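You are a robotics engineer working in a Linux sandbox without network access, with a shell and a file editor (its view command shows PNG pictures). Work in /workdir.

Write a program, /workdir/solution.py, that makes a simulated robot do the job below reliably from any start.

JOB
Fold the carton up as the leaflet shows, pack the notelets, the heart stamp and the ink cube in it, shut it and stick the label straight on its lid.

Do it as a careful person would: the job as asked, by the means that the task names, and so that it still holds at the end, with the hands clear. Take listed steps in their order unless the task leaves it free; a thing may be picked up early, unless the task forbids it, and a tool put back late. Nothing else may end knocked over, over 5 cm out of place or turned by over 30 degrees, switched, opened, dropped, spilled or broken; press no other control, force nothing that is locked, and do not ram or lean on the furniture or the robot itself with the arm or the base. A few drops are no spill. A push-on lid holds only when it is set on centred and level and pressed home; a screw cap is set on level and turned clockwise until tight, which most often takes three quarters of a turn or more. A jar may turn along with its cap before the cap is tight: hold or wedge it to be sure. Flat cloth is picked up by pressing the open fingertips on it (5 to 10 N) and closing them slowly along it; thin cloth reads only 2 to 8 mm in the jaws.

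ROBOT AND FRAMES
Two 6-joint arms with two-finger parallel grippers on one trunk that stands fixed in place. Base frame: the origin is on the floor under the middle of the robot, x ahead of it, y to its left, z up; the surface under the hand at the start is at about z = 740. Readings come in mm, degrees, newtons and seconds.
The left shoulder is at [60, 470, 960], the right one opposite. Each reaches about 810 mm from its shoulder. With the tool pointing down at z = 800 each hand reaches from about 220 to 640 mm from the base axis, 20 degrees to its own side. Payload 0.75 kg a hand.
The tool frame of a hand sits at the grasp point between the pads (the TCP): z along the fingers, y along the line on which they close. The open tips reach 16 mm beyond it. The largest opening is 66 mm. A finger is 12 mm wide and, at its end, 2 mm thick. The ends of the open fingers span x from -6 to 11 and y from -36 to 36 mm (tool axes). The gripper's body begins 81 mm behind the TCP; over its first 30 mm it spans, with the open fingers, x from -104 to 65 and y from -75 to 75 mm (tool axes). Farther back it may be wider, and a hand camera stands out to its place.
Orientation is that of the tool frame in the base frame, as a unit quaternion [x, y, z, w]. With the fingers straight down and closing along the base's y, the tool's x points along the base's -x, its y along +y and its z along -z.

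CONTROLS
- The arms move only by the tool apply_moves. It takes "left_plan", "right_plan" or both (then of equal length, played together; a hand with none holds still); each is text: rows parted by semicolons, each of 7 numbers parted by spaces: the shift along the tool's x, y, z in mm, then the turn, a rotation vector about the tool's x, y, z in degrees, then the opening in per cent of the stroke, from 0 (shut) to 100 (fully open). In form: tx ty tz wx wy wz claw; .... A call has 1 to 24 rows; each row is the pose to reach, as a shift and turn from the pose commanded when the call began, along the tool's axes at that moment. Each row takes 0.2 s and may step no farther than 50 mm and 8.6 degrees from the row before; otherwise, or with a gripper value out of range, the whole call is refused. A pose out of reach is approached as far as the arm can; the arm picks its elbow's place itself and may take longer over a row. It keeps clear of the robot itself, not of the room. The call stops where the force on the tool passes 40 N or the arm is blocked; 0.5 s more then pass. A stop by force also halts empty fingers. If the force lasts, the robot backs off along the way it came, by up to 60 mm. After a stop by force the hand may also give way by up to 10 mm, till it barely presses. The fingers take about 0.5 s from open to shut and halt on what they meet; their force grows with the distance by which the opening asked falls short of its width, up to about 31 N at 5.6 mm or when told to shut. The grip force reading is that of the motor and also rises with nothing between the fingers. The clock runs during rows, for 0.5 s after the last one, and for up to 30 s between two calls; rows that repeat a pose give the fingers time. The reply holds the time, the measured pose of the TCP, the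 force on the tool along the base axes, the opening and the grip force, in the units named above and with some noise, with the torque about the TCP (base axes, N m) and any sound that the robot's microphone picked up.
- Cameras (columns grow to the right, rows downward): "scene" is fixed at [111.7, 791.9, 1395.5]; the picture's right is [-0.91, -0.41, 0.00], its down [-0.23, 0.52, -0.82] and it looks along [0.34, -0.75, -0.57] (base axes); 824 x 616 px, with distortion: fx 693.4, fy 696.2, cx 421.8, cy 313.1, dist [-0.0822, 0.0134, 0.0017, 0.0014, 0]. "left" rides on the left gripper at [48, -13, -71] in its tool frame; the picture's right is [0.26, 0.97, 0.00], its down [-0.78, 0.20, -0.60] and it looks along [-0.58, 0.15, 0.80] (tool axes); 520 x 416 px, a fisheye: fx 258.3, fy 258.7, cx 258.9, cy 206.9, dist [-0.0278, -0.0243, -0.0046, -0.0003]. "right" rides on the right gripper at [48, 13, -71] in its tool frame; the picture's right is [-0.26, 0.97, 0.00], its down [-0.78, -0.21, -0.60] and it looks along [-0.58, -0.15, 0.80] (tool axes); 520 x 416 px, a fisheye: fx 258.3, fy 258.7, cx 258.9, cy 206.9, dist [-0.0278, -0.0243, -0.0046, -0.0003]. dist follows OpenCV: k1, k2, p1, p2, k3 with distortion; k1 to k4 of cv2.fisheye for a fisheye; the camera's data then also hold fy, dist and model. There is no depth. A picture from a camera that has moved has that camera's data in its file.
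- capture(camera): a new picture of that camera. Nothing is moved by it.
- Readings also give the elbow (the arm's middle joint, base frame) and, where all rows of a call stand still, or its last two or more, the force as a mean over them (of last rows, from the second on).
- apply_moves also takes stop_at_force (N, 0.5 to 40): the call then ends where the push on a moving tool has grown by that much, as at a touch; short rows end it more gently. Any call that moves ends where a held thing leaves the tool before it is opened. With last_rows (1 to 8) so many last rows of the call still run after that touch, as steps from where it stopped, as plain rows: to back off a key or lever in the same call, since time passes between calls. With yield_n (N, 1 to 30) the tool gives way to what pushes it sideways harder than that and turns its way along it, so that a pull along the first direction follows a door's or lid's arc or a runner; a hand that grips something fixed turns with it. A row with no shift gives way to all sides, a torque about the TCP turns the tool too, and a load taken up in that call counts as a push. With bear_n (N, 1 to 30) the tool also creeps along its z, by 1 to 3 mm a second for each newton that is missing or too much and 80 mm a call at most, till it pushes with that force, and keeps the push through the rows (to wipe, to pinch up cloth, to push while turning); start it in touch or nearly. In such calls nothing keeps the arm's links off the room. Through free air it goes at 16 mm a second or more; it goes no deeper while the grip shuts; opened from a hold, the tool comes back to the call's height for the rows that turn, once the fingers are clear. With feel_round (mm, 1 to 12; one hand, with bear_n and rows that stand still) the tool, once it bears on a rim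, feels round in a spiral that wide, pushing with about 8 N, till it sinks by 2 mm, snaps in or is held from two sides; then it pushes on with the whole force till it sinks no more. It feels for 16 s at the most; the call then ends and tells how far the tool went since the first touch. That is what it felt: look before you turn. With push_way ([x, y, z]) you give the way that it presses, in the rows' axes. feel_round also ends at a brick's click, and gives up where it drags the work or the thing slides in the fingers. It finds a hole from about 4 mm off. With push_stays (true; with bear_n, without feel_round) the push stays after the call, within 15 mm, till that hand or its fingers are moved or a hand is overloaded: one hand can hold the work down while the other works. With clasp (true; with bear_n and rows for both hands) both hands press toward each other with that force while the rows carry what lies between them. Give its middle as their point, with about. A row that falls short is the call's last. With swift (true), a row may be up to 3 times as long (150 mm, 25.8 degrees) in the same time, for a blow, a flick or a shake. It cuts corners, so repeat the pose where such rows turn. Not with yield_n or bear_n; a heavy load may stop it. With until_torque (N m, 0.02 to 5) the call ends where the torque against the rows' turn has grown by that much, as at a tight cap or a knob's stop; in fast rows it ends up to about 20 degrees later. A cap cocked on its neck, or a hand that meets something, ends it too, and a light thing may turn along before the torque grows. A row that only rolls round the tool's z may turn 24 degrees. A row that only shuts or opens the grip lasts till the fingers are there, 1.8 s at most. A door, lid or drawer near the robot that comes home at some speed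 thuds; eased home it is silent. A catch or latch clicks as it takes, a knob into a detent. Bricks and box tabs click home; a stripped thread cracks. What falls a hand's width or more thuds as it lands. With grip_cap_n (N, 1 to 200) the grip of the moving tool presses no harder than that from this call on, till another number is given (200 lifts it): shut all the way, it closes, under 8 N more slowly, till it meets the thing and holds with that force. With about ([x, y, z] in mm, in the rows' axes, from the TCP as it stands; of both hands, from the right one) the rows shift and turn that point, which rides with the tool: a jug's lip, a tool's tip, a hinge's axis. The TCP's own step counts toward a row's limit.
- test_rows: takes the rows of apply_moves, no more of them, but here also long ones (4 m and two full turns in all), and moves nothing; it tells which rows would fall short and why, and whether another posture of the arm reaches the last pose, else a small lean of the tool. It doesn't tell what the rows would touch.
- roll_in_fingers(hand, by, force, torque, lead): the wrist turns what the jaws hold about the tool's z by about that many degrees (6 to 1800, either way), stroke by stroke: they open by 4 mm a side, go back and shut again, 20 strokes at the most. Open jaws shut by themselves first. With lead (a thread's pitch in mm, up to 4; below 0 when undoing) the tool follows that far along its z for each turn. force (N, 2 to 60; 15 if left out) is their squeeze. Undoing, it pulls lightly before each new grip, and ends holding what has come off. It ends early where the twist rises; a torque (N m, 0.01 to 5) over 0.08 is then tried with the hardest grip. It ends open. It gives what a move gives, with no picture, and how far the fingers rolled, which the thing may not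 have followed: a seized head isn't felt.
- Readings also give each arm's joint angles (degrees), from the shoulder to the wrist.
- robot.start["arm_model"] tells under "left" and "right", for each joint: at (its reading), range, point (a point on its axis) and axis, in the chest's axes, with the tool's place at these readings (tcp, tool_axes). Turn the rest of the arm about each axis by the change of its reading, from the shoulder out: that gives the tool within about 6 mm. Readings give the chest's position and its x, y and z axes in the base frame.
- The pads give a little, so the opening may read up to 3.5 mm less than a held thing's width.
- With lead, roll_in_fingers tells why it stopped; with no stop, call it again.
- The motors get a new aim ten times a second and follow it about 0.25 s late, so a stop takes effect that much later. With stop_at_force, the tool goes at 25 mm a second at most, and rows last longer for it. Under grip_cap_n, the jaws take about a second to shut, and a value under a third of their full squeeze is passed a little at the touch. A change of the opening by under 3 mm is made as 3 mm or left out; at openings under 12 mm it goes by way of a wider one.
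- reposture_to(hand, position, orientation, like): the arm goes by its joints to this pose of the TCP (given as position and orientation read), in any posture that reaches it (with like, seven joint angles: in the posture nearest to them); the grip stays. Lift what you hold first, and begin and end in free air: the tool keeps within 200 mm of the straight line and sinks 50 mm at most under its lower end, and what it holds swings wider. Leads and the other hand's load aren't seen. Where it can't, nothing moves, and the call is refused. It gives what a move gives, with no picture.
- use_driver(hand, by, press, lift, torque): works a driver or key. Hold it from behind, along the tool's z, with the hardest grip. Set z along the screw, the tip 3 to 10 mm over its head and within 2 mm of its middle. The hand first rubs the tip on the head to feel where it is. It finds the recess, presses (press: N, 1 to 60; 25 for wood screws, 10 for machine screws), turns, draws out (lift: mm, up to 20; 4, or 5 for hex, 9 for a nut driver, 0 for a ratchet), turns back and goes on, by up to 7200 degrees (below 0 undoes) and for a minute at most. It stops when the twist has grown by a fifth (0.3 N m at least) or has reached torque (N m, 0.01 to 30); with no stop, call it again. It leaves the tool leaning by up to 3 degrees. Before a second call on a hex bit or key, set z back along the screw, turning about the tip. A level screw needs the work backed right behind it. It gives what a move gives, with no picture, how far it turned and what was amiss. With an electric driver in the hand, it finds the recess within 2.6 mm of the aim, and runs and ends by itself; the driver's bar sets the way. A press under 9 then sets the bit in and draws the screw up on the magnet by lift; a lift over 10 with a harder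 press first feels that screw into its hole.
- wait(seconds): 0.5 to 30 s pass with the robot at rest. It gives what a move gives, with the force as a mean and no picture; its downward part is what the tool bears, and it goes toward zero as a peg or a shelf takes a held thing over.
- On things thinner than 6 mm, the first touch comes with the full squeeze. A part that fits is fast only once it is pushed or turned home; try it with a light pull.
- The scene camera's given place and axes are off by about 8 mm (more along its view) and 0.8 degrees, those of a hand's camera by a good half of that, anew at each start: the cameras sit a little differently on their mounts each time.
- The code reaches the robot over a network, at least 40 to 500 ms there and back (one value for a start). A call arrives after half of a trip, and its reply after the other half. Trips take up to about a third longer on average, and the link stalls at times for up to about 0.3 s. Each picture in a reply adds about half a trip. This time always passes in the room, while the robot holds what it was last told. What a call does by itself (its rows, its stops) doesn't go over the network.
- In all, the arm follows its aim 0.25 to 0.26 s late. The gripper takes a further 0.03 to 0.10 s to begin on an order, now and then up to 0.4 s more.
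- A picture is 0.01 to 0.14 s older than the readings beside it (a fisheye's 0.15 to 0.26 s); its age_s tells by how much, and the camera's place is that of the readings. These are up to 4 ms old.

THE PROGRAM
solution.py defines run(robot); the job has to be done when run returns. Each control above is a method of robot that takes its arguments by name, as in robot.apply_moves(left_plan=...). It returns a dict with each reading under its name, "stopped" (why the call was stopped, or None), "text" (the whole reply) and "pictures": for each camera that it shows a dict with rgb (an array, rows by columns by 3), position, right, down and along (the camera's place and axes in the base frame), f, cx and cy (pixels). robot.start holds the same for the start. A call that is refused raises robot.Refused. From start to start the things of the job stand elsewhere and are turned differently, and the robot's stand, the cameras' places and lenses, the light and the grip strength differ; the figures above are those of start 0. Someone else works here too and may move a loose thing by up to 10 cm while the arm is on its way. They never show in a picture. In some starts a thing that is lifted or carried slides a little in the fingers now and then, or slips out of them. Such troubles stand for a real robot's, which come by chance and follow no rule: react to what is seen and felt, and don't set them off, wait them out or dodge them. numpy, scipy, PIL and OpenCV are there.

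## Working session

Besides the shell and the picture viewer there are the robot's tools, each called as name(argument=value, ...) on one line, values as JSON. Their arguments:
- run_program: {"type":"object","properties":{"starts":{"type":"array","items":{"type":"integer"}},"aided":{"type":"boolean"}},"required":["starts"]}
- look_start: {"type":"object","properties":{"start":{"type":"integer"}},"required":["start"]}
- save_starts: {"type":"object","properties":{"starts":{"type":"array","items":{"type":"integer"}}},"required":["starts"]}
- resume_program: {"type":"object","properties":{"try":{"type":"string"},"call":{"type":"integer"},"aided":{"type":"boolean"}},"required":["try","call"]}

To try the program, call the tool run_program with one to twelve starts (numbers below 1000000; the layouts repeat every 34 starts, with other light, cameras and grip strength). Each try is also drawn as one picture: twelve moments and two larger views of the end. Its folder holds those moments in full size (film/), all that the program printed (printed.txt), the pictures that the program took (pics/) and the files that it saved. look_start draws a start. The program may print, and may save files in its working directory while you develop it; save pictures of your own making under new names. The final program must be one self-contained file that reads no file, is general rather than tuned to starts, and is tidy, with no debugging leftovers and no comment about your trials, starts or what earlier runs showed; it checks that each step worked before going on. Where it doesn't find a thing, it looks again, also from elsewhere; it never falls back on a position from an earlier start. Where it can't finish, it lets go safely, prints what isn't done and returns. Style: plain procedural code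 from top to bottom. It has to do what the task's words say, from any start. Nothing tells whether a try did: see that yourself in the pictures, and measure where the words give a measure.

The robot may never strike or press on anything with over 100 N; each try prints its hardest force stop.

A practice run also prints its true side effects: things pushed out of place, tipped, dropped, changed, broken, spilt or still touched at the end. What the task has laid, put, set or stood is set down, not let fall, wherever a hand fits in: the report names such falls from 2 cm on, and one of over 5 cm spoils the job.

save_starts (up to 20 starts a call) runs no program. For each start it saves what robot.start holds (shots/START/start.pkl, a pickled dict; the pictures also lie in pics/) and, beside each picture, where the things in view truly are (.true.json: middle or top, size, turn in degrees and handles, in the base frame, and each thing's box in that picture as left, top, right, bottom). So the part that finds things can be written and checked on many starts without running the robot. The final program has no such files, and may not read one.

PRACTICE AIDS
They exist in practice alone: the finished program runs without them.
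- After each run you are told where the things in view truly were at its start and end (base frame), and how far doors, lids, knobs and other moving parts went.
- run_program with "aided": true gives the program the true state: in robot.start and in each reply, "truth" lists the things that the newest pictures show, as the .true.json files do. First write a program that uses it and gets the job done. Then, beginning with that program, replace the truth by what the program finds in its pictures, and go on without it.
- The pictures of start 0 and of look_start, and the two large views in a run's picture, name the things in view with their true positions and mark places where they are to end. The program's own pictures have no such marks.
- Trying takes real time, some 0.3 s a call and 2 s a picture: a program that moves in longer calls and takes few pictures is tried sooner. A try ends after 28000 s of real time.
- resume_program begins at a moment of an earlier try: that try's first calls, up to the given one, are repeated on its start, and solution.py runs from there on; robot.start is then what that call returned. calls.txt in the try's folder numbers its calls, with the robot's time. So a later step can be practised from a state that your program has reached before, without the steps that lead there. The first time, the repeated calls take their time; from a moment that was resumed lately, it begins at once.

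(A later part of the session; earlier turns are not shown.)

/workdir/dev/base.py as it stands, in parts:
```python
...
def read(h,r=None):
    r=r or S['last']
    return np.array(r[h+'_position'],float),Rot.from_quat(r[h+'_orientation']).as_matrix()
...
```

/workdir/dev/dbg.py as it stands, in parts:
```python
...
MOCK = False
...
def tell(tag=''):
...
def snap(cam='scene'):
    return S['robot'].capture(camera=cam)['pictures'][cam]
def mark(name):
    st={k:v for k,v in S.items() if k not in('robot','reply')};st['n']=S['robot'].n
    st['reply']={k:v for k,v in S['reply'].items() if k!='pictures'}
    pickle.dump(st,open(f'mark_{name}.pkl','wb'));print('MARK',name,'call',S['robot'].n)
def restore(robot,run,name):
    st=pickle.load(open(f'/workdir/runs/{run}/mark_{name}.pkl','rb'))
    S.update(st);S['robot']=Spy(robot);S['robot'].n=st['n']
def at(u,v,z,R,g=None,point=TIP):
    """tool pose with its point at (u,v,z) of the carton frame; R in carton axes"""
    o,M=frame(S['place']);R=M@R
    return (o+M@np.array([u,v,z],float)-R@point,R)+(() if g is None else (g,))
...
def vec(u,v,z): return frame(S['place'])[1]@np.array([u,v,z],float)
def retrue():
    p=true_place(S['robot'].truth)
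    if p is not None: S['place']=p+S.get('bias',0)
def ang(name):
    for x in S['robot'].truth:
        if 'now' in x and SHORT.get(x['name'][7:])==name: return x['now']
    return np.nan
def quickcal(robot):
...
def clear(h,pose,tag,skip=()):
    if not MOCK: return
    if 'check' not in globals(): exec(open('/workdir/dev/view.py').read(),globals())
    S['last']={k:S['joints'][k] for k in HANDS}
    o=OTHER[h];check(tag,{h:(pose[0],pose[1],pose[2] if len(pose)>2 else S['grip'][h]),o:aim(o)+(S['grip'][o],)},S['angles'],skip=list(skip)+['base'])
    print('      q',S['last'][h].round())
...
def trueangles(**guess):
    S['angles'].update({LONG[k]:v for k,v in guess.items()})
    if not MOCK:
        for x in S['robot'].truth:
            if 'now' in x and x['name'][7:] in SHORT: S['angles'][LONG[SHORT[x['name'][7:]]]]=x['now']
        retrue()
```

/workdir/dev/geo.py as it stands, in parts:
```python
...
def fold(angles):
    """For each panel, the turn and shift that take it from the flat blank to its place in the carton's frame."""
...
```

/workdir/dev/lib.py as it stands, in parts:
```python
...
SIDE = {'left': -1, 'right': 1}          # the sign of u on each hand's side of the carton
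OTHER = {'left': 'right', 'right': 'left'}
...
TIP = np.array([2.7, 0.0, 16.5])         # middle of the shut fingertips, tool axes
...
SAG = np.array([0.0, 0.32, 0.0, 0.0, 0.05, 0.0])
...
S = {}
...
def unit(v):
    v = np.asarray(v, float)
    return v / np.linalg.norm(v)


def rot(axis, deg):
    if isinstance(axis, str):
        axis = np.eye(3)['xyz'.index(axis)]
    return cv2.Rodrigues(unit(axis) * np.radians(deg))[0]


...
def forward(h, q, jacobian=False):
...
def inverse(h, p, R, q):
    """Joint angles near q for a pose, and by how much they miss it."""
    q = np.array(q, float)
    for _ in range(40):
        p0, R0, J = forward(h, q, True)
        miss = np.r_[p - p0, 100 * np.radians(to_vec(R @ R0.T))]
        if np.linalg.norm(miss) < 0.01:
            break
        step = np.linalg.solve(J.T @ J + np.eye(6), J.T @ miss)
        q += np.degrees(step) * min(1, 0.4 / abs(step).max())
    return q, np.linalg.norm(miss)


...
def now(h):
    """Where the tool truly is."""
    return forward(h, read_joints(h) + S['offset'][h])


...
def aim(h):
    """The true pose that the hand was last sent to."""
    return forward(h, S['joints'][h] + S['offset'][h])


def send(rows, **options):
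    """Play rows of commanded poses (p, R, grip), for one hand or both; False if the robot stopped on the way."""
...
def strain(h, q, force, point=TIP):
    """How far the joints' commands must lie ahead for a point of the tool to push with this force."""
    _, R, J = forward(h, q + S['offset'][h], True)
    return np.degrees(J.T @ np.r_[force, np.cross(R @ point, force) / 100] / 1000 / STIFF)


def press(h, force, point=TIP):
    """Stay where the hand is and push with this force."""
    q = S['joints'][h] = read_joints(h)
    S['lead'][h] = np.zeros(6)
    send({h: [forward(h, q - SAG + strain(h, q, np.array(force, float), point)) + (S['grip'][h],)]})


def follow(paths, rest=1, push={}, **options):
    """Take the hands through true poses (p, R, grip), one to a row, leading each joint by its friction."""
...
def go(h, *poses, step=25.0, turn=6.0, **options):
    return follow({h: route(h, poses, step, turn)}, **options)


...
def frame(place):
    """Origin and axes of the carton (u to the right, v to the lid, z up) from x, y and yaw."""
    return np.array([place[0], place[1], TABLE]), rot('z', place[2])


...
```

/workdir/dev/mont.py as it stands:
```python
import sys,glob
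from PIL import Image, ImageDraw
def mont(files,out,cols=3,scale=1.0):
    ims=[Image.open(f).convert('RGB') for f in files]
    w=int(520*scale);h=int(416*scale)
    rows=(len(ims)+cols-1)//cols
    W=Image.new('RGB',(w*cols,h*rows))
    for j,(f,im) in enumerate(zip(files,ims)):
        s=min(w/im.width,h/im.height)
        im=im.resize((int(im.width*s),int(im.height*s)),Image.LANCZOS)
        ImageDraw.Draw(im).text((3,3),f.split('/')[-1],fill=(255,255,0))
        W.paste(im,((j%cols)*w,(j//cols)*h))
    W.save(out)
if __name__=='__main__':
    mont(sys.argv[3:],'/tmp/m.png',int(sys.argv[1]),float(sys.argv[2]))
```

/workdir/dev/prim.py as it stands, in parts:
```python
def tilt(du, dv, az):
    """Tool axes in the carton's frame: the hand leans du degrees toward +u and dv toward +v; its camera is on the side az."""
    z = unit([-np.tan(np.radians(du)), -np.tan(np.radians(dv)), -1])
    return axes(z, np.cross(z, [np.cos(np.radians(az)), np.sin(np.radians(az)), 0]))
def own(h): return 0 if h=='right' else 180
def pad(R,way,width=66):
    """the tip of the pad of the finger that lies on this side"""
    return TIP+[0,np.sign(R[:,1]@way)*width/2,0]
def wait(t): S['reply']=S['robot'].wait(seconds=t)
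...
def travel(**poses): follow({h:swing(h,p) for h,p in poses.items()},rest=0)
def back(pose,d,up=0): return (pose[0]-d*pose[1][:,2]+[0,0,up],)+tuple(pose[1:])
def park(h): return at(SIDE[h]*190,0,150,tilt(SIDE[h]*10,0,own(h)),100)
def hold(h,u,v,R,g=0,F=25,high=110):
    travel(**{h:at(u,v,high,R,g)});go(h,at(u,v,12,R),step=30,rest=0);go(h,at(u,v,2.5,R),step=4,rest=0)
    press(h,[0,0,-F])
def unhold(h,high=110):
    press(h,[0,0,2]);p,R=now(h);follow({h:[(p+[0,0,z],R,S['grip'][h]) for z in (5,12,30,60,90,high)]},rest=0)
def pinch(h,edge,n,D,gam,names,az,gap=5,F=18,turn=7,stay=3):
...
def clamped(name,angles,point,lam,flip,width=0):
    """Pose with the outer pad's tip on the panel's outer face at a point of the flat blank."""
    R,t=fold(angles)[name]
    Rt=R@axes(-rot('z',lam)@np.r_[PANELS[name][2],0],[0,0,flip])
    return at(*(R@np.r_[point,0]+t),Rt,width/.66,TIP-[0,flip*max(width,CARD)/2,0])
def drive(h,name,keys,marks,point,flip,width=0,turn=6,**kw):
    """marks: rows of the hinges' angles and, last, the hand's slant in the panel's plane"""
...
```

View /tmp/m.png

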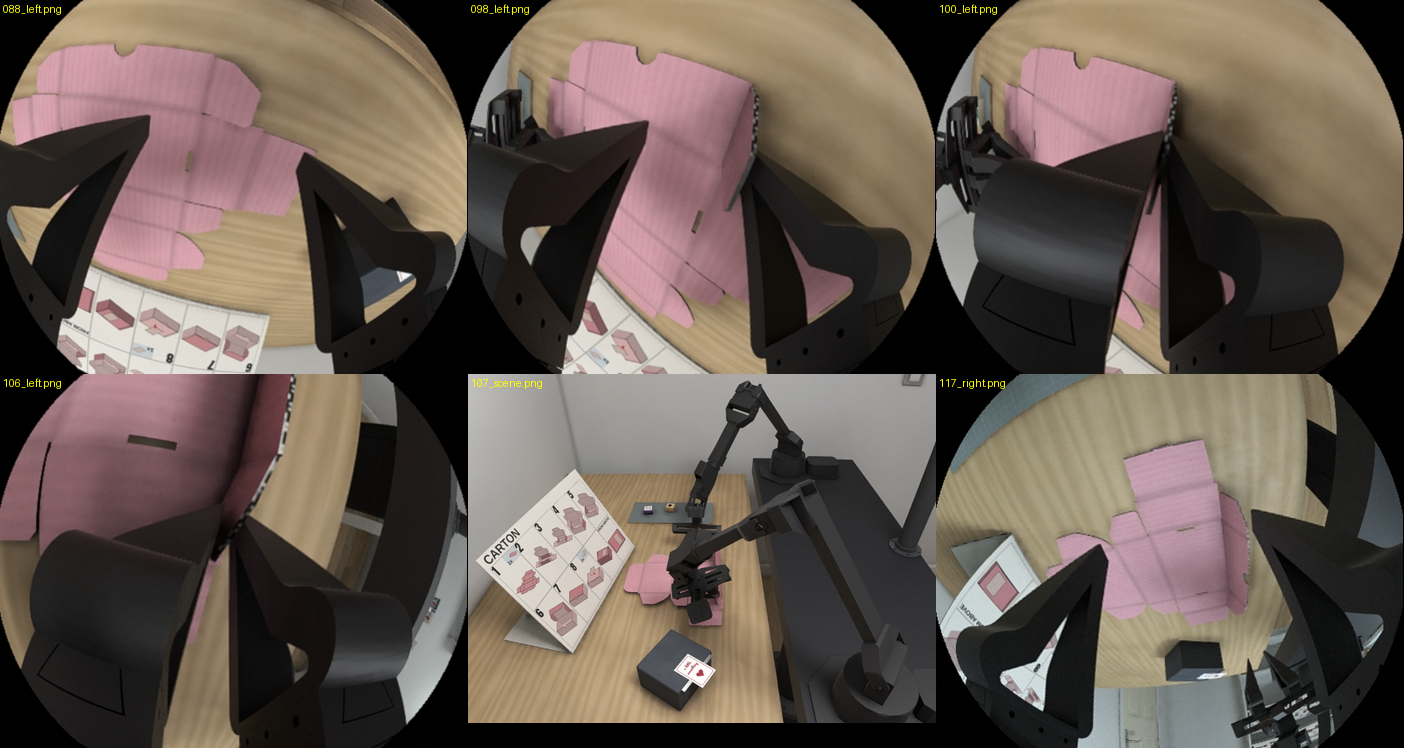

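```bash
cd /workdir/dev; python3 - <<'EOF'
s=open('lib.py').read()
s=s.replace("q += np.degrees(step) * min(1, 0.4 / abs(step).max())","q += np.degrees(step) * 0.4 / max(0.4, abs(step).max())")
s=s.replace('''def press(h, force, point=TIP):''','''def press(h, force, point=TIP, shares=(1,)):''').replace("send({h: [forward(h, q - SAG + strain(h, q, np.array(force, float), point)) + (S['grip'][h],)]})","send({h: [forward(h, q - SAG + strain(h, q, share * np.array(force, float), point)) + (S['grip'][h],) for share in shares]})")
open('lib.py','w').write(s)
s=open('prim.py').read()
s=s.replace("go(h,at(u,v,2.5,R),step=4,rest=0)\n    press(h,[0,0,-F])","go(h,at(u,v,4,R),step=4,rest=0)\n    press(h,[0,0,-F],shares=(.25,.5,.75,1))").replace("F=25,high","F=22,high")
s+='''
def drag(h,goal,u=0,v=0,F=10,du=12):
    s=SIDE[h];R=tilt(s*du,0,own(h))
    travel(**{h:at(u,v,90,R,100)});go(h,at(u,v,9,R),step=30,rest=0);go(h,at(u,v,1.5,R),step=4,rest=0)
    press(h,[0,0,-F],shares=(.5,1))
    a=np.array(S['place']);goal=np.array(goal,float);p0,R0=now(h);o0,M0=frame(a)
    n=int(max(np.linalg.norm((goal-a)[:2])/10,abs(goal-a)[2]/3))+2;path=[]
    for t in np.arange(1,n+1)/n:
        o,M=frame(a+t*(goal-a));path.append((o+M@M0.T@(p0-o0),M@M0.T@R0,100))
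    way=np.r_[unit((goal-a)[:2]+1e-9),0]
    follow({h:path},push={h:(.3*F*way+[0,0,-F],TIP)})
    unhold(h,90)
    if MOCK: S['place']=goal;globals()['retrue']=lambda:0
    retrue();tell('dragged')
def choose(name,angles,G,lam,az):
    return 1 if (frame(S['place'])[1].T@clamped(name,angles,G,lam,1)[1])[:,0]@rot('z',az)[:,0]>0 else -1
def wall(h,w):
    s=SIDE[h];name={1:'back',-1:'front'}[w];ear='%s %s ear'%(h,name);k={1:'B',-1:'F'}[w];ke=h[0].upper()+name[0]+'e'
    for i in range(3):
        pinch(h,(s*114.5,w*66),(-s,0),53,33 if w<0 else 30,[k,ke],-90)
        if MOCK or not ang(ke)<8: break
    snap(h)
    trueangles(**{ke:21})
    G=(s*93,w*72);L=s*w;lam=L*(20 if w>0 else 10)
    A=S['angles'];A[ear]=55;flip=choose(ear,A,G,lam,-90)
    B=clamped(ear,A,G,lam,flip,40);R=frame(S['place'])[1].T@B[1];P=TIP-[0,flip*20,0]
    travel(**{h:at(s*125,w*72,90,R,40/.66,P)})
    hold(OTHER[h],-s*58,-w*22,tilt(-s*50,0,own(OTHER[h])))
    go(h,at(s*122,w*72,4.5,R,None,P),step=25,rest=0)
    go(h,at(s*106,w*72,4,R,None,P),B,step=6,rest=0)
    follow({h:[clamped(ear,A,G,lam,flip,x) for x in (32,24,16,8,0)]},grip_cap_n=14,rest=3);tell('shut')
    M=[(0,55,lam),(50,45,L*42),(85,15,L*62),(104,0,L*62)] if w>0 else [(0,55,lam),(60,42,L*35),(90,12,L*55),(120,-3,L*65)]
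    drive(h,ear,[name,ear],M,G,flip,rest=0);snap(h);snap()
    wait(6);tell('held')
    drive(h,ear,[name,ear],[M[-1],(70,0,L*60) if w>0 else (82,0,L*80)],G,flip)
    p,R=aim(h);go(h,(p,R,40),rest=2,grip_cap_n=200);go(h,back((p,R),90),rest=0)
    unhold(OTHER[h]);trueangles(**{k:62,ke:8});tell('free')
def ear(h,w):
    s=SIDE[h];name={1:'back',-1:'front'}[w];ear='%s %s ear'%(h,name);ke=h[0].upper()+name[0]+'e'
    A=S['angles'];rest=A[name];G=(s*(101 if w>0 else 97),w*69);lam=s*w*(62 if w>0 else 85);a=68 if w>0 else 80;e=A.get(ear,0)
    A[name]=a;flip=choose(ear,A,G,lam,own(h) if w>0 else 180-own(h))
    p,R,_=clamped(ear,A,G,lam,flip);p=p+vec(0,w*6,0)
    travel(**{h:back((p,R,55),70)});go(h,(p,R),step=15,rest=0)
    go(h,clamped(ear,A,G,lam,flip),step=3,rest=4,grip_cap_n=14);tell('shut')
    drive(h,ear,[name,ear],[(a,e,lam),(a,120,lam)],G,flip,rest=0,turn=8);snap(h)
    wait(5);tell('held')
    drive(h,ear,[name,ear],[(a,120,lam),(a,82,lam)],G,flip,turn=8)
    p,R=aim(h);go(h,(p,R,30),rest=2,grip_cap_n=200);go(h,back((p,R),80),rest=0)
    A[name]=rest;trueangles(**{ke:70});tell('free')
'''
open('prim.py','w').write(s)
EOF
cat > e11.py <<'EOF'
def run(robot):
    if MOCK: quickcal(robot)
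    else: restore(robot,'020_start11','w-1')
    S['angles']={};trueangles(F=64,Lfe=14)
    travel(right=park('right'))
    drag('left',(352,62,-90),-35,5)
    wall('left',1);mark('walls')
    hold('right',110,0,tilt(40,0,0))
    ear('left',-1);ear('left',1)
    unhold('right');travel(right=park('right'),left=park('left'));snap('left');snap('right');mark('e2')
    drag('left',(352,0,-90),-115,0)
    hold('left',-115,0,tilt(-40,0,180))
    ear('right',-1);ear('right',1)
    unhold('left');travel(right=park('right'),left=park('left'));snap('left');snap('right');snap();mark('ears')
EOF
./b e11.py 11 70 | cut -c1-150 | grep -v '^\[' 
```

```text
calibration [0. 0. 0. 0. 0. 0. 0. 0. 0. 0. 0. 0. 0. 0. 0. 0. 0. 0. 0. 0. 0. 0. 0. 0. 0. 0. 0.] 0
MARK cal call 19
closed out [-113.    66.     0.2] in [-60.   66.    1.7] w 53.0 gf 0.0 [-0.0, 0.0]
roll out [-105.2   66.    25.9] in [-61.3  66.    2.2] w 49.9 gf 0.0 [-0.0, 0.0]
left back ear [ 50.  45. -42.] | L lim 37 plat 165 table 61 | R lim 27 plat 74 table 14 right outer:5 | hands 160
      q [ 31.  33. 106.  51.  37. -44.]
left back ear [ 85.  15. -62.] | L lim 40 plat 138 table 62 tuck:1 left wing:-1 | R lim 27 plat 74 table 14 right outer:5 | hands 155
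      q [ 34.  30. 110.  45.  30. -78.]
left back ear [104.   0. -62.] | L lim 43 plat 113 table 58 tuck:1 left wing:3 | R lim 27 plat 74 table 14 right outer:5 | hands 140
      q [  37.   27.  119.   66.   16. -118.]
left back ear [ 70.   0. -60.] | L lim 29 plat 190 table 53 left wing:4 | R lim 27 plat 74 table 14 right outer:5 | hands 164
      q [ 27.  41.  92.  43.  58. -85.]
MARK walls call 53
left front ear [ 80. 120.  85.] | L lim 38 plat 74 table 73 | R lim 31 plat 96 table 30 right outer:1 | hands 95
      q [ 56.  32. 100.  -8.  47.  31.]
left front ear [80. 82. 85.] | L lim 41 plat 80 table 74 | R lim 31 plat 96 table 30 right outer:1 | hands 113
      q [ 53.  29. 105.  -5.  42.  65.]
left back ear [ 68. 120. -62.] | L lim 26 plat 151 table 74 tuck:-8 | R lim 31 plat 96 table 30 right outer:1 | hands 80
      q [ 51.  44.  77. -11.  69.  84.]
left back ear [ 68.  82. -62.] | L lim 38 plat 131 table 78 tuck:-0 | R lim 31 plat 96 table 30 right outer:1 | hands 116
      q [46. 32. 98. -2. 43. 41.]
MARK e2 call 81
right front ear [ 80. 120. -85.] | R lim 30 plat 74 table 73 | L lim 36 plat 96 table 30 left outer:1 left top:4 | hands 99
      q [60. 40. 85. -7. 55. 34.]
right front ear [ 80.  82. -85.] | R lim 34 plat 80 table 74 | L lim 36 plat 96 table 30 left outer:1 left top:4 | hands 118
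      q [57. 36. 91. -5. 49. 69.]
right back ear [ 68. 120.  62.] | R lim 16 plat 151 table 74 tuck:-8 | L lim 36 plat 96 table 30 left outer:1 left top:4 | hands 85
      q [ 55.  54.  57. -10.  79.  85.]
right back ear [68. 82. 62.] | R lim 31 plat 131 table 78 tuck:-0 | L lim 36 plat 96 table 30 left outer:1 left top:4 | hands 121
      q [51. 39. 85. -3. 50. 46.]
MARK ears call 117
start 11 time 240 calls 117
```

```bash
cd /workdir/dev; sed -i 's/lam=s\*w\*(62 if/lam=s*w*(58 if/' prim.py; ./b e11.py 11 1; sed -n '112,118p' ../runs/020_start11/calls.txt | cut -c1-80; head -3 ../runs/020_start11/calls.txt | cut -c1-100; sed -n '58,64p' ../runs/020_start11/calls.txt | cut -c1-80
```

```text
start 11 time 240 calls 117
112 184.3 s apply_moves
113 184.4 s capture
114 186.3 s apply_moves
115 188.3 s apply_moves
116 190.7 s apply_moves
1 2.2 s apply_moves
2 4.2 s apply_moves
3 5.3 s apply_moves
58 86.7 s apply_moves
59 86.8 s capture
60 90.9 s apply_moves
61 94.3 s apply_moves
62 96.3 s apply_moves
63 97.6 s apply_moves
64 98.6 s apply_moves
```

resume_program(try="020_start11", call=94, aided=true)

```text
start 11: the program ran to its end; ended at 346 s after 99 calls; force stops 0; side effects: none; picture: runs/021_start11/film.png
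truly, at the start (base frame, mm): carton middle [362.0, 33.0, 741.0], turned -90.0 degrees; notelets middle [407.0, -319.0, 755.0], turned -87.0 degrees; carton inside top [366.0, 33.0, 742.0], turned -90.0 degrees; heart stamp middle [497.0, -330.0, 757.0], turned -98.0 degrees; ink cube middle [577.0, -316.0, 755.0], turned -85.0 degrees; label middle [378.0, 384.0, 815.0], turned -123.0 degrees; carton left outer wall middle [362.0, 134.0, 741.0], turned to -0.0 degrees (shut 90.0, open 0.0); carton left front ear middle [292.0, 126.0, 741.0], turned to -0.0 degrees (shut 90.0, open 0.0); carton left wall top middle [362.0, 162.0, 741.0], turned to -0.0 degrees (shut 90.0, open 0.0); carton front wall middle [291.0, 33.0, 741.0], turned to 0.0 degrees (shut 90.0, open 0.0); carton left inner wall middle [362.0, 188.0, 741.0], turned to -0.0 degrees (shut 90.0, open 0.0); carton left back ear middle [431.0, 126.0, 741.0], turned to 0.0 degrees (shut 90.0, open 0.0); carton back wall middle [433.0, 33.0, 741.0], turned to -0.0 degrees (shut 90.0, open 0.0); carton right front ear middle [292.0, -60.0, 741.0], turned to -0.0 degrees (shut 90.0, open 0.0); carton left lid wing middle [504.0, 119.0, 741.0], turned to 0.0 degrees (shut 90.0, open 0.0); carton right outer wall middle [362.0, -68.0, 741.0], turned to -0.0 degrees (shut 90.0, open 0.0)
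truly, at the end (base frame, mm): carton middle [355.0, 3.0, 741.0], turned -89.0 degrees; notelets middle [407.0, -319.0, 755.0], turned -87.0 degrees; carton inside top [359.0, 3.0, 742.0], turned -89.0 degrees; heart stamp middle [497.0, -330.0, 757.0], turned -98.0 degrees; ink cube middle [577.0, -316.0, 755.0], turned -85.0 degrees; label middle [378.0, 384.0, 815.0], turned -123.0 degrees; carton right inner wall middle [359.0, -152.0, 742.0], turned to -0.0 degrees (shut 90.0, open 0.0); carton left inner wall middle [351.0, 157.0, 742.0], turned to 0.5 degrees (shut 90.0, open 0.0); carton right lid wing middle [459.0, -81.0, 819.0], turned to 0.5 degrees (shut 90.0, open 0.0); carton left lid wing middle [458.0, 90.0, 817.0], turned to -11.4 degrees (shut 90.0, open 0.0); carton right wall top middle [358.0, -126.0, 741.0], turned to 1.0 degrees (shut 90.0, open 0.0); carton right front ear middle [318.0, -79.0, 770.0], turned to 69.1 degrees (shut 90.0, open 0.0); carton left wall top middle [352.0, 131.0, 741.0], turned to 1.4 degrees (shut 90.0, open 0.0); carton right back ear middle [401.0, -77.0, 770.0], turned to 68.7 degrees (shut 90.0, open 0.0); carton left back ear middle [397.0, 84.0, 770.0], turned to 68.9 degrees (shut 90.0, open 0.0); carton left front ear middle [314.0, 82.0, 770.0], turned to 68.6 degrees (shut 90.0, open 0.0)
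truly, parts that move: carton left outer wall turns from 90 (shut) to 0 (open) degrees: -0 at the start, -3.9 to 0.6 on the way, -0 at the end; carton left front ear turns from 90 (shut) to 0 (open) degrees: -0 at the start, -0 to 119.2 on the way, 68.6 at the end; carton left wall top turns from 90 (shut) to 0 (open) degrees: -0 at the start, -0 to 1.5 on the way, 1.4 at the end; carton front wall turns from 90 (shut) to 0 (open) degrees: 0 at the start, 0 to 80.1 on the way, 64.5 at the end; carton left inner wall turns from 90 (shut) to 0 (open) degrees: -0 at the start, -0 to 0.7 on the way, 0.5 at the end; carton left back ear turns from 90 (shut) to 0 (open) degrees: 0 at the start, 0 to 119.8 on the way, 68.9 at the end; carton back wall turns from 90 (shut) to 0 (open) degrees: -0 at the start, -0 to 66.4 on the way, 65.9 at the end; carton right front ear turns from 90 (shut) to 0 (open) degrees: -0 at the start, -2.1 to 119.6 on the way, 69.1 at the end
 e[ 4.6  8.4 -2. ] w0
[124] held | Lbe=2 Lin=0 Lwing=-25 Ltop=1 Rbe=-2 Rfe=-1 Rwing=1 Rout=3 Rtop=1 | [353  52 744] -90 t3 | L[-95.   40.7  28.2] e[-2.   1.   2.2] w1 R[ 63.6 -11.6   5.4] e[ 5.6  9.5 -1.7] w0
[129] free | F=63 Lbe=13 Lin=0 Lwing=-12 Ltop=0 Rbe=-1 Rfe=-1 Rwing=1 Rout=1 Rtop=1 | [354  51 741] -91 t0 | L[-140.2   77.3   99.8] e[0.9 0.5 1.4] w26
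MARK walls call 129
[137] shut | F=80 Lfe=14 Lin=0 Ltop=0 Rbe=-1 Rfe=-1 Rtop=1 | [355  50 742] -91 t0 | L[-97.2 -43.3  26.7] e[-0.9  1.1  2.3] w1 R[111.    5.4   4.5] e[ 2.6  2.6 -2.5] w0
[140] held | F=79 Lbe=13 Lfe=119 Ltop=0 Rbe=-1 Rfe=-1 Rtop=1 | [355  50 741] -91 t0 | L[-60.2 -27.9  29. ] e[1.4 1.9 2. ] w1 R[111.    5.5   4.7] e[ 2.5  2.7 -2.4] w0
[143] free | B=55 F=64 Lfe=69 Rbe=-1 Rfe=-1 Rwing=1 Rtop=1 | [355  50 741] -91 t0 | R[110.1   5.    4.7] e[ 2.5  2.6 -2.4] w0
[146] shut | Lbe=13 Lin=0 Lwing=-12 Ltop=0 Rbe=-1 Rfe=-1 Rout=1 Rtop=1 | [356  50 742] -91 t1 | L[-101.5   49.2   24.8] e[-1.2  0.3  0.4] w1 R[110.2   5.2   4.5] e[ 2.7  2.8 -2.6] w0
[149] held | B=66 Lbe=120 Lfe=69 Lwing=-12 Rbe=-1 Rfe=-1 Rtop=1 | [356  50 742] -91 t0 | L[-58.9  32.9  31.7] e[0.7 0.4 0.7] w1 R[110.2   5.2   4.5] e[ 2.6  2.8 -2.5] w0
[152] free | Lbe=69 Lfe=69 Lwing=-12 lid=-1 Rbe=-1 Rfe=-1 Rwing=1 Rtop=1 | [356  50 741] -91 t0 | R[110.    4.8   4.6] e[ 2.6  2.8 -2.4] w0
MARK e2 call 157
[164] dragged | B=48 F=64 Lbe=69 Lfe=69 Lin=0 Lwing=-11 Ltop=0 Rfe=-1 Rwing=1 | [356   2 741] -88 t0 | L[-114.9   -6.    93.3] e[-0.5  0.   1.9] w66
[172] shut | F=79 Lbe=69 Lfe=69 Lin=0 Ltop=1 Rfe=-2 Rtop=1 | [356   3 741] -88 t0 | L[-115.9    4.6    3.9] e[-2.1  2.2 -2.8] w0 R[ 96.4 -50.6  25.3] e[-0.6 -0.1  2. ] w1
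[175] held | F=80 Lbe=69 Lfe=69 Lin=0 Ltop=2 Rbe=-1 Rfe=120 Rtop=1 | [356   3 741] -88 t0 | L[-116.     4.6    3.8] e[-2.2  2.3 -2.9] w0 R[ 60.9 -29.2  29.2] e[-0.7  0.7  2.2] w1
[178] free | B=48 F=64 Lbe=69 Lfe=69 Lin=0 Lwing=-11 Ltop=2 Rfe=69 | [356   3 741] -88 t0 | L[-115.8    4.5    3.9] e[-2.2  2.3 -2.8] w0
[181] shut | Lbe=69 Lfe=69 Lin=0 Ltop=2 Rwing=0 Rtop=1 | [356   3 741] -88 t0 | L[-115.8    4.5    3.9] e[-2.2  2.3 -2.8] w0 R[102.2  55.1  20.3] e[ 1.2 -0.1 -1.5] w1
[184] held | B=66 Lbe=69 Lfe=69 Lin=0 Lout=1 Ltop=2 Rbe=119 Rfe=69 Rwing=0 | [355   3 742] -89 t1 | L[-115.8    4.5    3.9] e[-2.2  2.3 -2.8] w0 R[58.6 30.3 31.1] e[-1.  -2.1  0.1] w1
[187] free | Lbe=69 Lfe=69 Lin=0 Lwing=-11 Ltop=2 Rbe=69 Rfe=69 Rwing=0 | [355   3 741] -89 t0 | L[-115.7    5.3    3.9] e[-2.2  2.3 -2.8] w0
MARK ears call 193
```

```bash
cd /workdir; head -8 runs/021_start11/printed.txt | cut -c1-200; python3 dev/mont.py 3 0.9 $(ls runs/021_start11/pics/*.png | sed -n '2,3p') $(ls runs/021_start11/pics/*.png | tail -4)
```

```text
[103] dragged | F=64 Lfe=14 Lin=1 Ltop=1 Rfe=-1 | [351  58 741] -90 t0 | L[-44.7  -0.6  93.5] e[-0.5 -0.3  1.6] w66
closed out [-115.7   62.8   -1.7] in [-59.9  62.4  -0.4] w 55.8 gf 9.6 [0.2, 0.5]
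roll out [-106.6   63.    24.8] in [-61.1  62.6   0.4] w 51.7 gf 6.8 [0.2, 39.9]
[111] pinched | F=63 Lbe=18 Lfe=14 Lin=0 Lwing=0 Ltop=1 | [353  52 741] -89 t0 | L[-92.8  59.8  88.1] e[ 0.2 -1.2 -0.8] w66
[120] shut | F=63 Lbe=56 Lwing=0 Ltop=1 Rbe=1 Rfe=-1 | [353  52 741] -90 t0 | L[-84.   71.5  15.7] e[ 0.6 -0.5 -1.1] w1 R[ 62.6 -12.8   5.1] e[ 4.6  8.4 -2. ] w0
[124] held | Lbe=2 Lin=0 Lwing=-25 Ltop=1 Rbe=-2 Rfe=-1 Rwing=1 Rout=3 Rtop=1 | [353  52 744] -90 t3 | L[-95.   40.7  28.2] e[-2.   1.   2.2] w1 R[ 63.6 -11.6   5.4] e[ 5.6  9.5 -1.7] w0
[129] free | F=63 Lbe=13 Lin=0 Lwing=-12 Ltop=0 Rbe=-1 Rfe=-1 Rwing=1 Rout=1 Rtop=1 | [354  51 741] -91 t0 | L[-140.2   77.3   99.8] e[0.9 0.5 1.4] w26
MARK walls call 129
```

View /tmp/m.png

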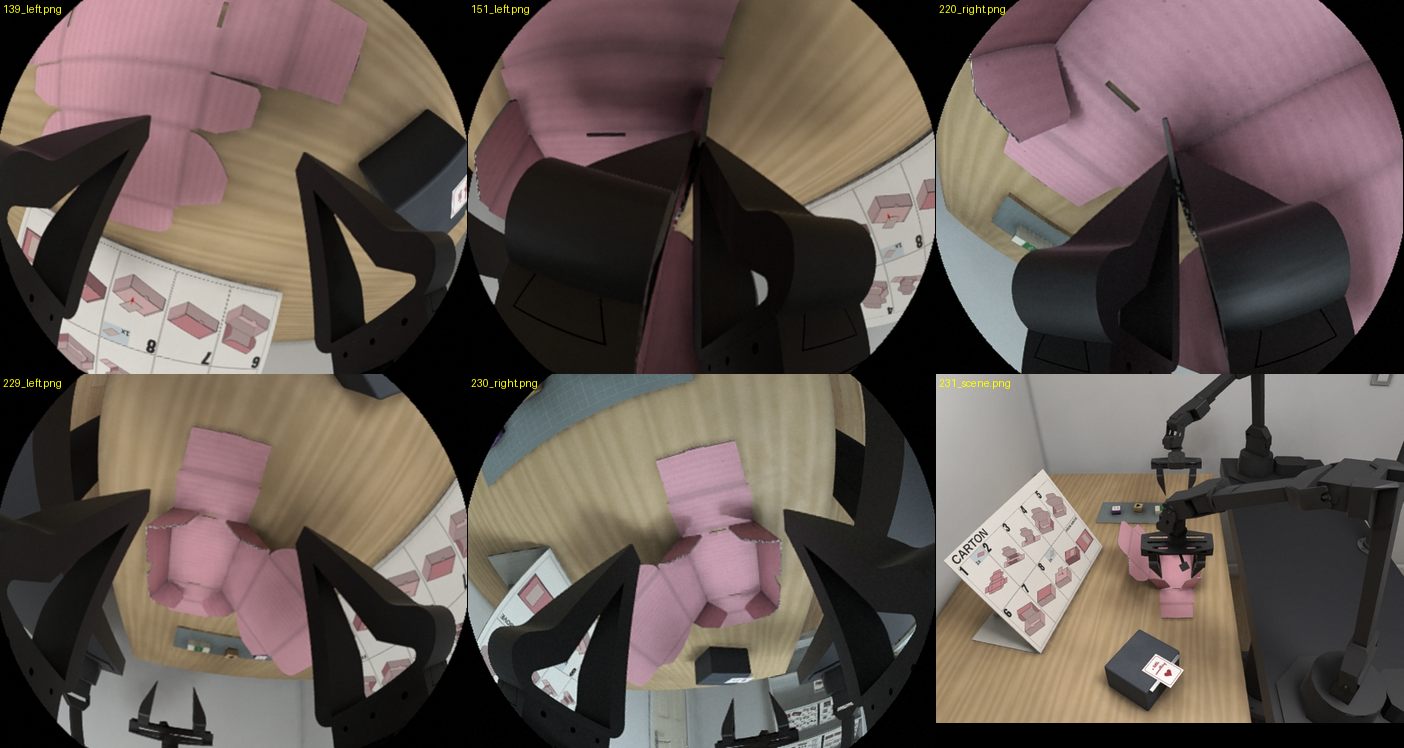

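```bash
cd /workdir/dev; cat >> prim.py <<'EOF'
def side_up(h):
    s=SIDE[h];c=h[0].upper();keys=[h+' outer',h+' top',h+' inner'];A=S['angles']
    for i in range(3):
        pinch(h,(s*179,-22),(-s,0),53,33,[c+'top',c+'in'],-90)
        if MOCK or not ang(c+'in')+ang(c+'top')<8: break
    trueangles();G=(s*160,0);A.update(zip(keys,(0,27,27)));flip=choose(keys[2],A,G,0,-90)
    B=clamped(keys[2],A,G,0,flip,40);R=frame(S['place'])[1].T@B[1];P=TIP-[0,flip*20,0]
    travel(**{h:at(s*185,0,90,R,40/.66,P)})
    hold(OTHER[h],-s*42,0,tilt(-s*45,0,own(OTHER[h])))
    go(h,at(s*185,0,4,R,None,P),step=25,rest=0)
    go(h,at(s*170,0,3.5,R,None,P),B,step=6,rest=0)
    follow({h:[clamped(keys[2],A,G,0,flip,x) for x in (32,24,16,8,0)]},grip_cap_n=14,rest=3);tell('shut')
    drive(h,keys[2],keys,[(0,27,27,0),(60,15,15,0),(94,8,8,0)],G,flip,rest=0);snap(h);snap()
    wait(5);tell('held')
    drive(h,keys[2],keys,[(94,8,8,0),(62,5,5,0)],G,flip)
    p,R=aim(h);go(h,(p,R,30),rest=2,grip_cap_n=200);go(h,back((p,R),45),rest=0)
    trueangles(**{c+'out':53,c+'top':8,c+'in':8});tell('free')
def peg(h,outer,inner,beta,w,ell=28,off=0):
    """leading tip on the inner wall's outer face"""
    s=SIDE[h];A=S['angles'];A.update({h+' outer':outer,h+' top':inner/2,h+' inner':inner/2})
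    R,t=fold(A)[h+' inner'];Rt=tilt(s*beta,0,-90)
    return at(*(R@[s*(130.6+ell),0,-off]+t),Rt,w/.66,pad(Rt,[-s,0,0],w+np.interp(outer+inner,[150,190],[4,0])))
def roll(h):
    s=SIDE[h];c=h[0].upper();A=S['angles'];o=A[h+' outer'];i=A[h+' top']+A[h+' inner']
    a=peg(h,o,i,32,38,off=12)
    go(h,back(a,45),a,step=15,rest=0)
    M=np.array([(o,i,32,38,28),(88,40,25,38,27),(90,90,22,35,26),(90,120,18,31,28),(90,150,10,20,32),(90,172,2,10,33)],float)
    for a,b in zip(M,M[1:]):
        path=[peg(h,*(a+t*(b-a))) for t in np.arange(1,7)/6]
        if MOCK: clear(h,path[-1],'peg',[])
        follow({h:path},rest=0);tell('peg %s'%b);snap(h)
    R=tilt(0,0,-90)
    go(h,at(s*73.3,0,17,R,0),rest=4);tell('shut');snap(h);snap()
EOF
cat > e12.py <<'EOF'
def run(robot):
    if MOCK: quickcal(robot);S['place']=np.array([355,3,-90.]);globals()['retrue']=lambda:0
    else: restore(robot,'021_start11','ears')
    S['angles']={};trueangles(F=64,B=48,Lfe=69,Lbe=69,Rfe=69,Rbe=69)
    side_up('right');mark('up')
    roll('right');mark('roll')
EOF
./b e12.py 11 70 | cut -c1-180 | grep -v '^\[' 
```

```text
calibration [0. 0. 0. 0. 0. 0. 0. 0. 0. 0. 0. 0. 0. 0. 0. 0. 0. 0. 0. 0. 0. 0. 0. 0. 0. 0. 0.] 0
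MARK cal call 19
closed out [177.5 -22.    0.2] in [124.5 -22.    1.7] w 53.0 gf 0.1 [nan, nan]
roll out [168.3 -22.   28.3] in [125.7 -22.    2.3] w 49.9 gf 0.1 [nan, nan]
right inner [60. 15. 15.  0.] | R lim 37 plat 136 table 126 | L lim 30 plat 99 table 24 left front ear:1 left back ear:4 | hands 82
      q [51. 33. 86.  0. 61. 51.]
right inner [94.  8.  8.  0.] | R lim 16 plat 133 table 124 | L lim 30 plat 99 table 24 left front ear:1 left back ear:4 | hands 4
      q [ 58.  54.  49. -10.  95.  59.]
right inner [62.  5.  5.  0.] | R lim 45 plat 136 table 120 | L lim 30 plat 99 table 24 left front ear:1 left back ear:4 | hands 130
      q [ 45.  25. 102.  19.  41.  31.]
MARK up call 42
peg | R lim 42 plat 130 table 99 right inner:2 | L lim 30 plat 99 table 24 left front ear:1 left back ear:4 | hands 113
      q [ 45.  28. 102.  31.  36.  23.]
peg | R lim 37 plat 122 table 82 right outer:4 right inner:2 | L lim 30 plat 99 table 24 left front ear:1 left back ear:4 | hands 87
      q [48. 33. 97. 25. 36. 29.]
peg | R lim 35 plat 118 table 72 right outer:2 right inner:2 | L lim 30 plat 99 table 24 left front ear:1 left back ear:4 | hands 76
      q [49. 35. 94. 19. 39. 36.]
peg | R lim 31 plat 115 table 67 right outer:0 right top:4 right inner:2 | L lim 30 plat 99 table 24 left front ear:1 left back ear:4 | hands 63
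      q [51. 39. 88.  9. 46. 46.]
peg | R lim 28 plat 114 table 66 right outer:1 right top:2 right inner:2 | L lim 30 plat 99 table 24 left front ear:1 left back ear:4 | hands 55
      q [53. 42. 82.  2. 55. 52.]
MARK roll call 56
start 11 time 100 calls 56
```

```bash
cd /workdir/dev; sed -i 's/(94,8,8,0)/(93,1,1,0)/g; s/-s\*42,0,tilt/-s*44,-4,tilt/' prim.py; ./b e12.py 11 70 | cut -c1-180 | grep  '^right inner'
```

```text
right inner [60. 15. 15.  0.] | R lim 37 plat 136 table 126 | L lim 30 plat 95 table 24 left front ear:-2 | hands 84
right inner [93.  1.  1.  0.] | R lim 30 plat 139 table 132 | L lim 30 plat 95 table 24 left front ear:-2 | hands 44
right inner [62.  5.  5.  0.] | R lim 45 plat 136 table 120 | L lim 30 plat 95 table 24 left front ear:-2 | hands 131
```

resume_program(try="021_start11", call=193, aided=true)

```text
start 11: the program ran to its end; ended at 408 s after 37 calls; force stops 0; side effects: stationery box is still touched; stationery box right side is still touched; stationery box right inner is still touched; picture: runs/022_start11/film.png
truly, at the start (base frame, mm): carton middle [362.0, 33.0, 741.0], turned -90.0 degrees; notelets middle [407.0, -319.0, 755.0], turned -87.0 degrees; carton inside top [366.0, 33.0, 742.0], turned -90.0 degrees; heart stamp middle [497.0, -330.0, 757.0], turned -98.0 degrees; ink cube middle [577.0, -316.0, 755.0], turned -85.0 degrees; label middle [378.0, 384.0, 815.0], turned -123.0 degrees; carton left outer wall middle [362.0, 134.0, 741.0], turned to -0.0 degrees (shut 90.0, open 0.0); carton left front ear middle [292.0, 126.0, 741.0], turned to -0.0 degrees (shut 90.0, open 0.0); carton left wall top middle [362.0, 162.0, 741.0], turned to -0.0 degrees (shut 90.0, open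 0.0); carton front wall middle [291.0, 33.0, 741.0], turned to 0.0 degrees (shut 90.0, open 0.0); carton left inner wall middle [362.0, 188.0, 741.0], turned to -0.0 degrees (shut 90.0, open 0.0); carton left back ear middle [431.0, 126.0, 741.0], turned to 0.0 degrees (shut 90.0, open 0.0); carton back wall middle [433.0, 33.0, 741.0], turned to -0.0 degrees (shut 90.0, open 0.0); carton right front ear middle [292.0, -60.0, 741.0], turned to -0.0 degrees (shut 90.0, open 0.0); carton left lid wing middle [504.0, 119.0, 741.0], turned to 0.0 degrees (shut 90.0, open 0.0); carton right outer wall middle [362.0, -68.0, 741.0], turned to -0.0 degrees (shut 90.0, open 0.0)
truly, at the end (base frame, mm): carton middle [362.0, 8.0, 741.0], turned -92.0 degrees; notelets middle [407.0, -319.0, 755.0], turned -87.0 degrees; carton inside top [366.0, 7.0, 742.0], turned -92.0 degrees; heart stamp middle [497.0, -330.0, 757.0], turned -98.0 degrees; ink cube middle [577.0, -316.0, 755.0], turned -85.0 degrees; label middle [378.0, 384.0, 815.0], turned -123.0 degrees; carton right wall top middle [359.0, -66.0, 793.0], turned to 30.7 degrees (shut 90.0, open 0.0); carton right inner wall middle [360.0, -52.0, 775.0], turned to 115.9 degrees (shut 90.0, open 0.0); carton right outer wall middle [359.0, -68.0, 766.0], turned to 90.6 degrees (shut 90.0, open 0.0); carton left outer wall middle [366.0, 108.0, 741.0], turned to 1.1 degrees (shut 90.0, open 0.0); carton right back ear middle [405.0, -67.0, 771.0], turned to 90.6 degrees (shut 90.0, open 0.0); carton right front ear middle [317.0, -64.0, 771.0], turned to 90.3 degrees (shut 90.0, open 0.0); carton left front ear middle [320.0, 94.0, 769.0], turned to 54.9 degrees (shut 90.0, open 0.0); carton left back ear middle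 [412.0, 89.0, 770.0], turned to 58.6 degrees (shut 90.0, open 0.0); carton left wall top middle [366.0, 136.0, 742.0], turned to 1.0 degrees (shut 90.0, open 0.0); carton front wall middle [303.0, 10.0, 762.0], turned to 57.1 degrees (shut 90.0, open 0.0)
truly, parts that move: carton left outer wall turns from 90 (shut) to 0 (open) degrees: -0 at the start, -0.2 to 3.6 on the way, 1.1 at the end; carton left front ear turns from 90 (shut) to 0 (open) degrees: -0 at the start, -0 to 119.2 on the way, 54.9 at the end; carton left wall top turns from 90 (shut) to 0 (open) degrees: -0 at the start, -0 to 1.5 on the way, 1 at the end; carton front wall turns from 90 (shut) to 0 (open) degrees: 0 at the start, 0 to 80.1 on the way, 57.1 at the end; carton left inner wall turns from 90 (shut) to 0 (open) degrees: -0 at the start, -0 to 0.6 on the way, 0.4 at the end; carton left back ear turns from 90 (shut) to 0 (open) degrees: 0 at the start, 0 to 119.8 on the way, 58.6 at the end; carton back wall turns from 90 (shut) to 0 (open) degrees: -0 at the start, -0 to 66.4 on the way, 50.7 at the end; carton right front ear turns from 90 (shut) to 0 (open) degrees: -0 at the start, -2.1 to 119.6 on the way, 90.3 at the end
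closed out [178.5 -28.3  -0.5] in [122.8 -28.2   0.5] w 55.8 gf 8.5 [1.3, -0.1]
HALT right stopped in row 5 (right hand): the held thing left the tool; the commanded pose is now the measured one []
roll out [169.9 -29.4  27.7] in [127.5 -29.    1.2] w 50.0 gf 1.5 [4.0, 32.4]
[201] pinched | Lfe=68 Lin=0 Lwing=-11 Ltop=1 Rbe=69 Rfe=69 Rin=13 Rwing=0 Rtop=1 | [360  15 741] -93 t0 | R[167.7 -21.3  91.2] e[-0.6 -1.5  1.2] w66
[209] shut | B=52 F=59 Lbe=59 Lfe=57 Ltop=1 Rfe=69 Rin=29 Rout=14 Rtop=9 | [361   8 741] -92 t0 | L[-40.9  -0.7   4.4] e[ 0.9  1.4 -0.5] w0 R[146.2  -1.9  28.5] e[-1.2 -1.9  1.7] w1
[213] held | F=58 Lbe=59 Lfe=57 Lout=4 Ltop=1 Rbe=99 Rfe=100 Rout=96 Rtop=-3 | [362   8 745] -92 t3 | L[-40.    0.3   5.4] e[1.8 2.4 0.5] w0 R[72.1 -3.2 81.1] e[ 1.9 -3.2 -3.7] w1
[216] free | B=51 F=58 Lbe=59 Lfe=55 Lout=1 Ltop=1 Rin=10 Rout=53 Rtop=1 | [361   7 741] -92 t0 | L[-47.3  -0.5   4.4] e[ 2.1  2.3 -0.5] w0
MARK up call 216
[218] peg [88. 40. 25. 38. 27.] | F=58 Lbe=59 Lfe=55 Lout=1 Ltop=1 Rbe=92 Rfe=92 Rin=19 Rout=92 Rtop=7 | [362   7 741] -92 t0 | L[-47.3  -0.4   4.4] e[ 2.1  2.4 -0.5] w0 R[79.5  0.1 71. ] e[0.6 0.1 2.7] w38
[220] peg [90. 90. 22. 35. 26.] | F=58 Lbe=59 Lfe=55 Lout=1 Ltop=1 Rbe=107 Rfe=110 Rin=32 Rout=101 Rtop=27 | [362   7 741] -92 t0 | L[-47.2  -0.3   4.4] e[ 2.2  2.5 -0.5] w0 R[60.1  0.6 53.9] e[-2.8  0.6  5.6] w35
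[222] peg [ 90. 120.  18.  31.  28.] | F=58 Lbe=59 Lfe=55 Lout=1 Ltop=1 Rbe=106 Rfe=108 Rin=55 Rout=100 Rtop=42 | [362   7 741] -92 t0 | L[-47.2  -0.3   4.4] e[ 2.2  2.5 -0.5] w0 R[58.4  0.9 41.5] e[-3.2  0.9  6.4] w32
[224] peg [ 90. 150.  10.  20.  32.] | F=57 Lbe=59 Lfe=55 Lout=1 Ltop=1 Rbe=98 Rfe=99 Rin=95 Rout=95 Rtop=29 | [362   7 741] -92 t0 | L[-47.6   0.1   4. ] e[ 1.9  2.9 -0.9] w0 R[61.5  1.6 38.2] e[-2.7  1.6 15.2] w22
[226] peg [ 90. 172.   2.  10.  33.] | F=57 Lbe=59 Lfe=55 Lout=1 Ltop=1 Rbe=90 Rfe=90 Rin=116 Rout=90 Rtop=29 | [362   7 741] -92 t0 | L[-47.8   0.3   3.9] e[ 1.7  3.1 -1. ] w0 R[67.6  1.7 36.1] e[-2.9  1.7 17.7] w15
[228] shut | F=57 Lbe=59 Lfe=55 Lout=1 Ltop=1 Rbe=90 Rfe=90 Rin=116 Rout=91 Rtop=31 | [362   8 741] -92 t0 | L[-47.8   0.4   4. ] e[ 1.7  3.2 -0.9] w0 R[67.8  1.7 35.8] e[-5.5  1.7 18.8] w15
MARK roll call 230
```

```bash
cd /workdir; python3 dev/mont.py 3 0.9 $(ls runs/022_start11/pics/*.png | tail -6)
```

```text
(no output)
```

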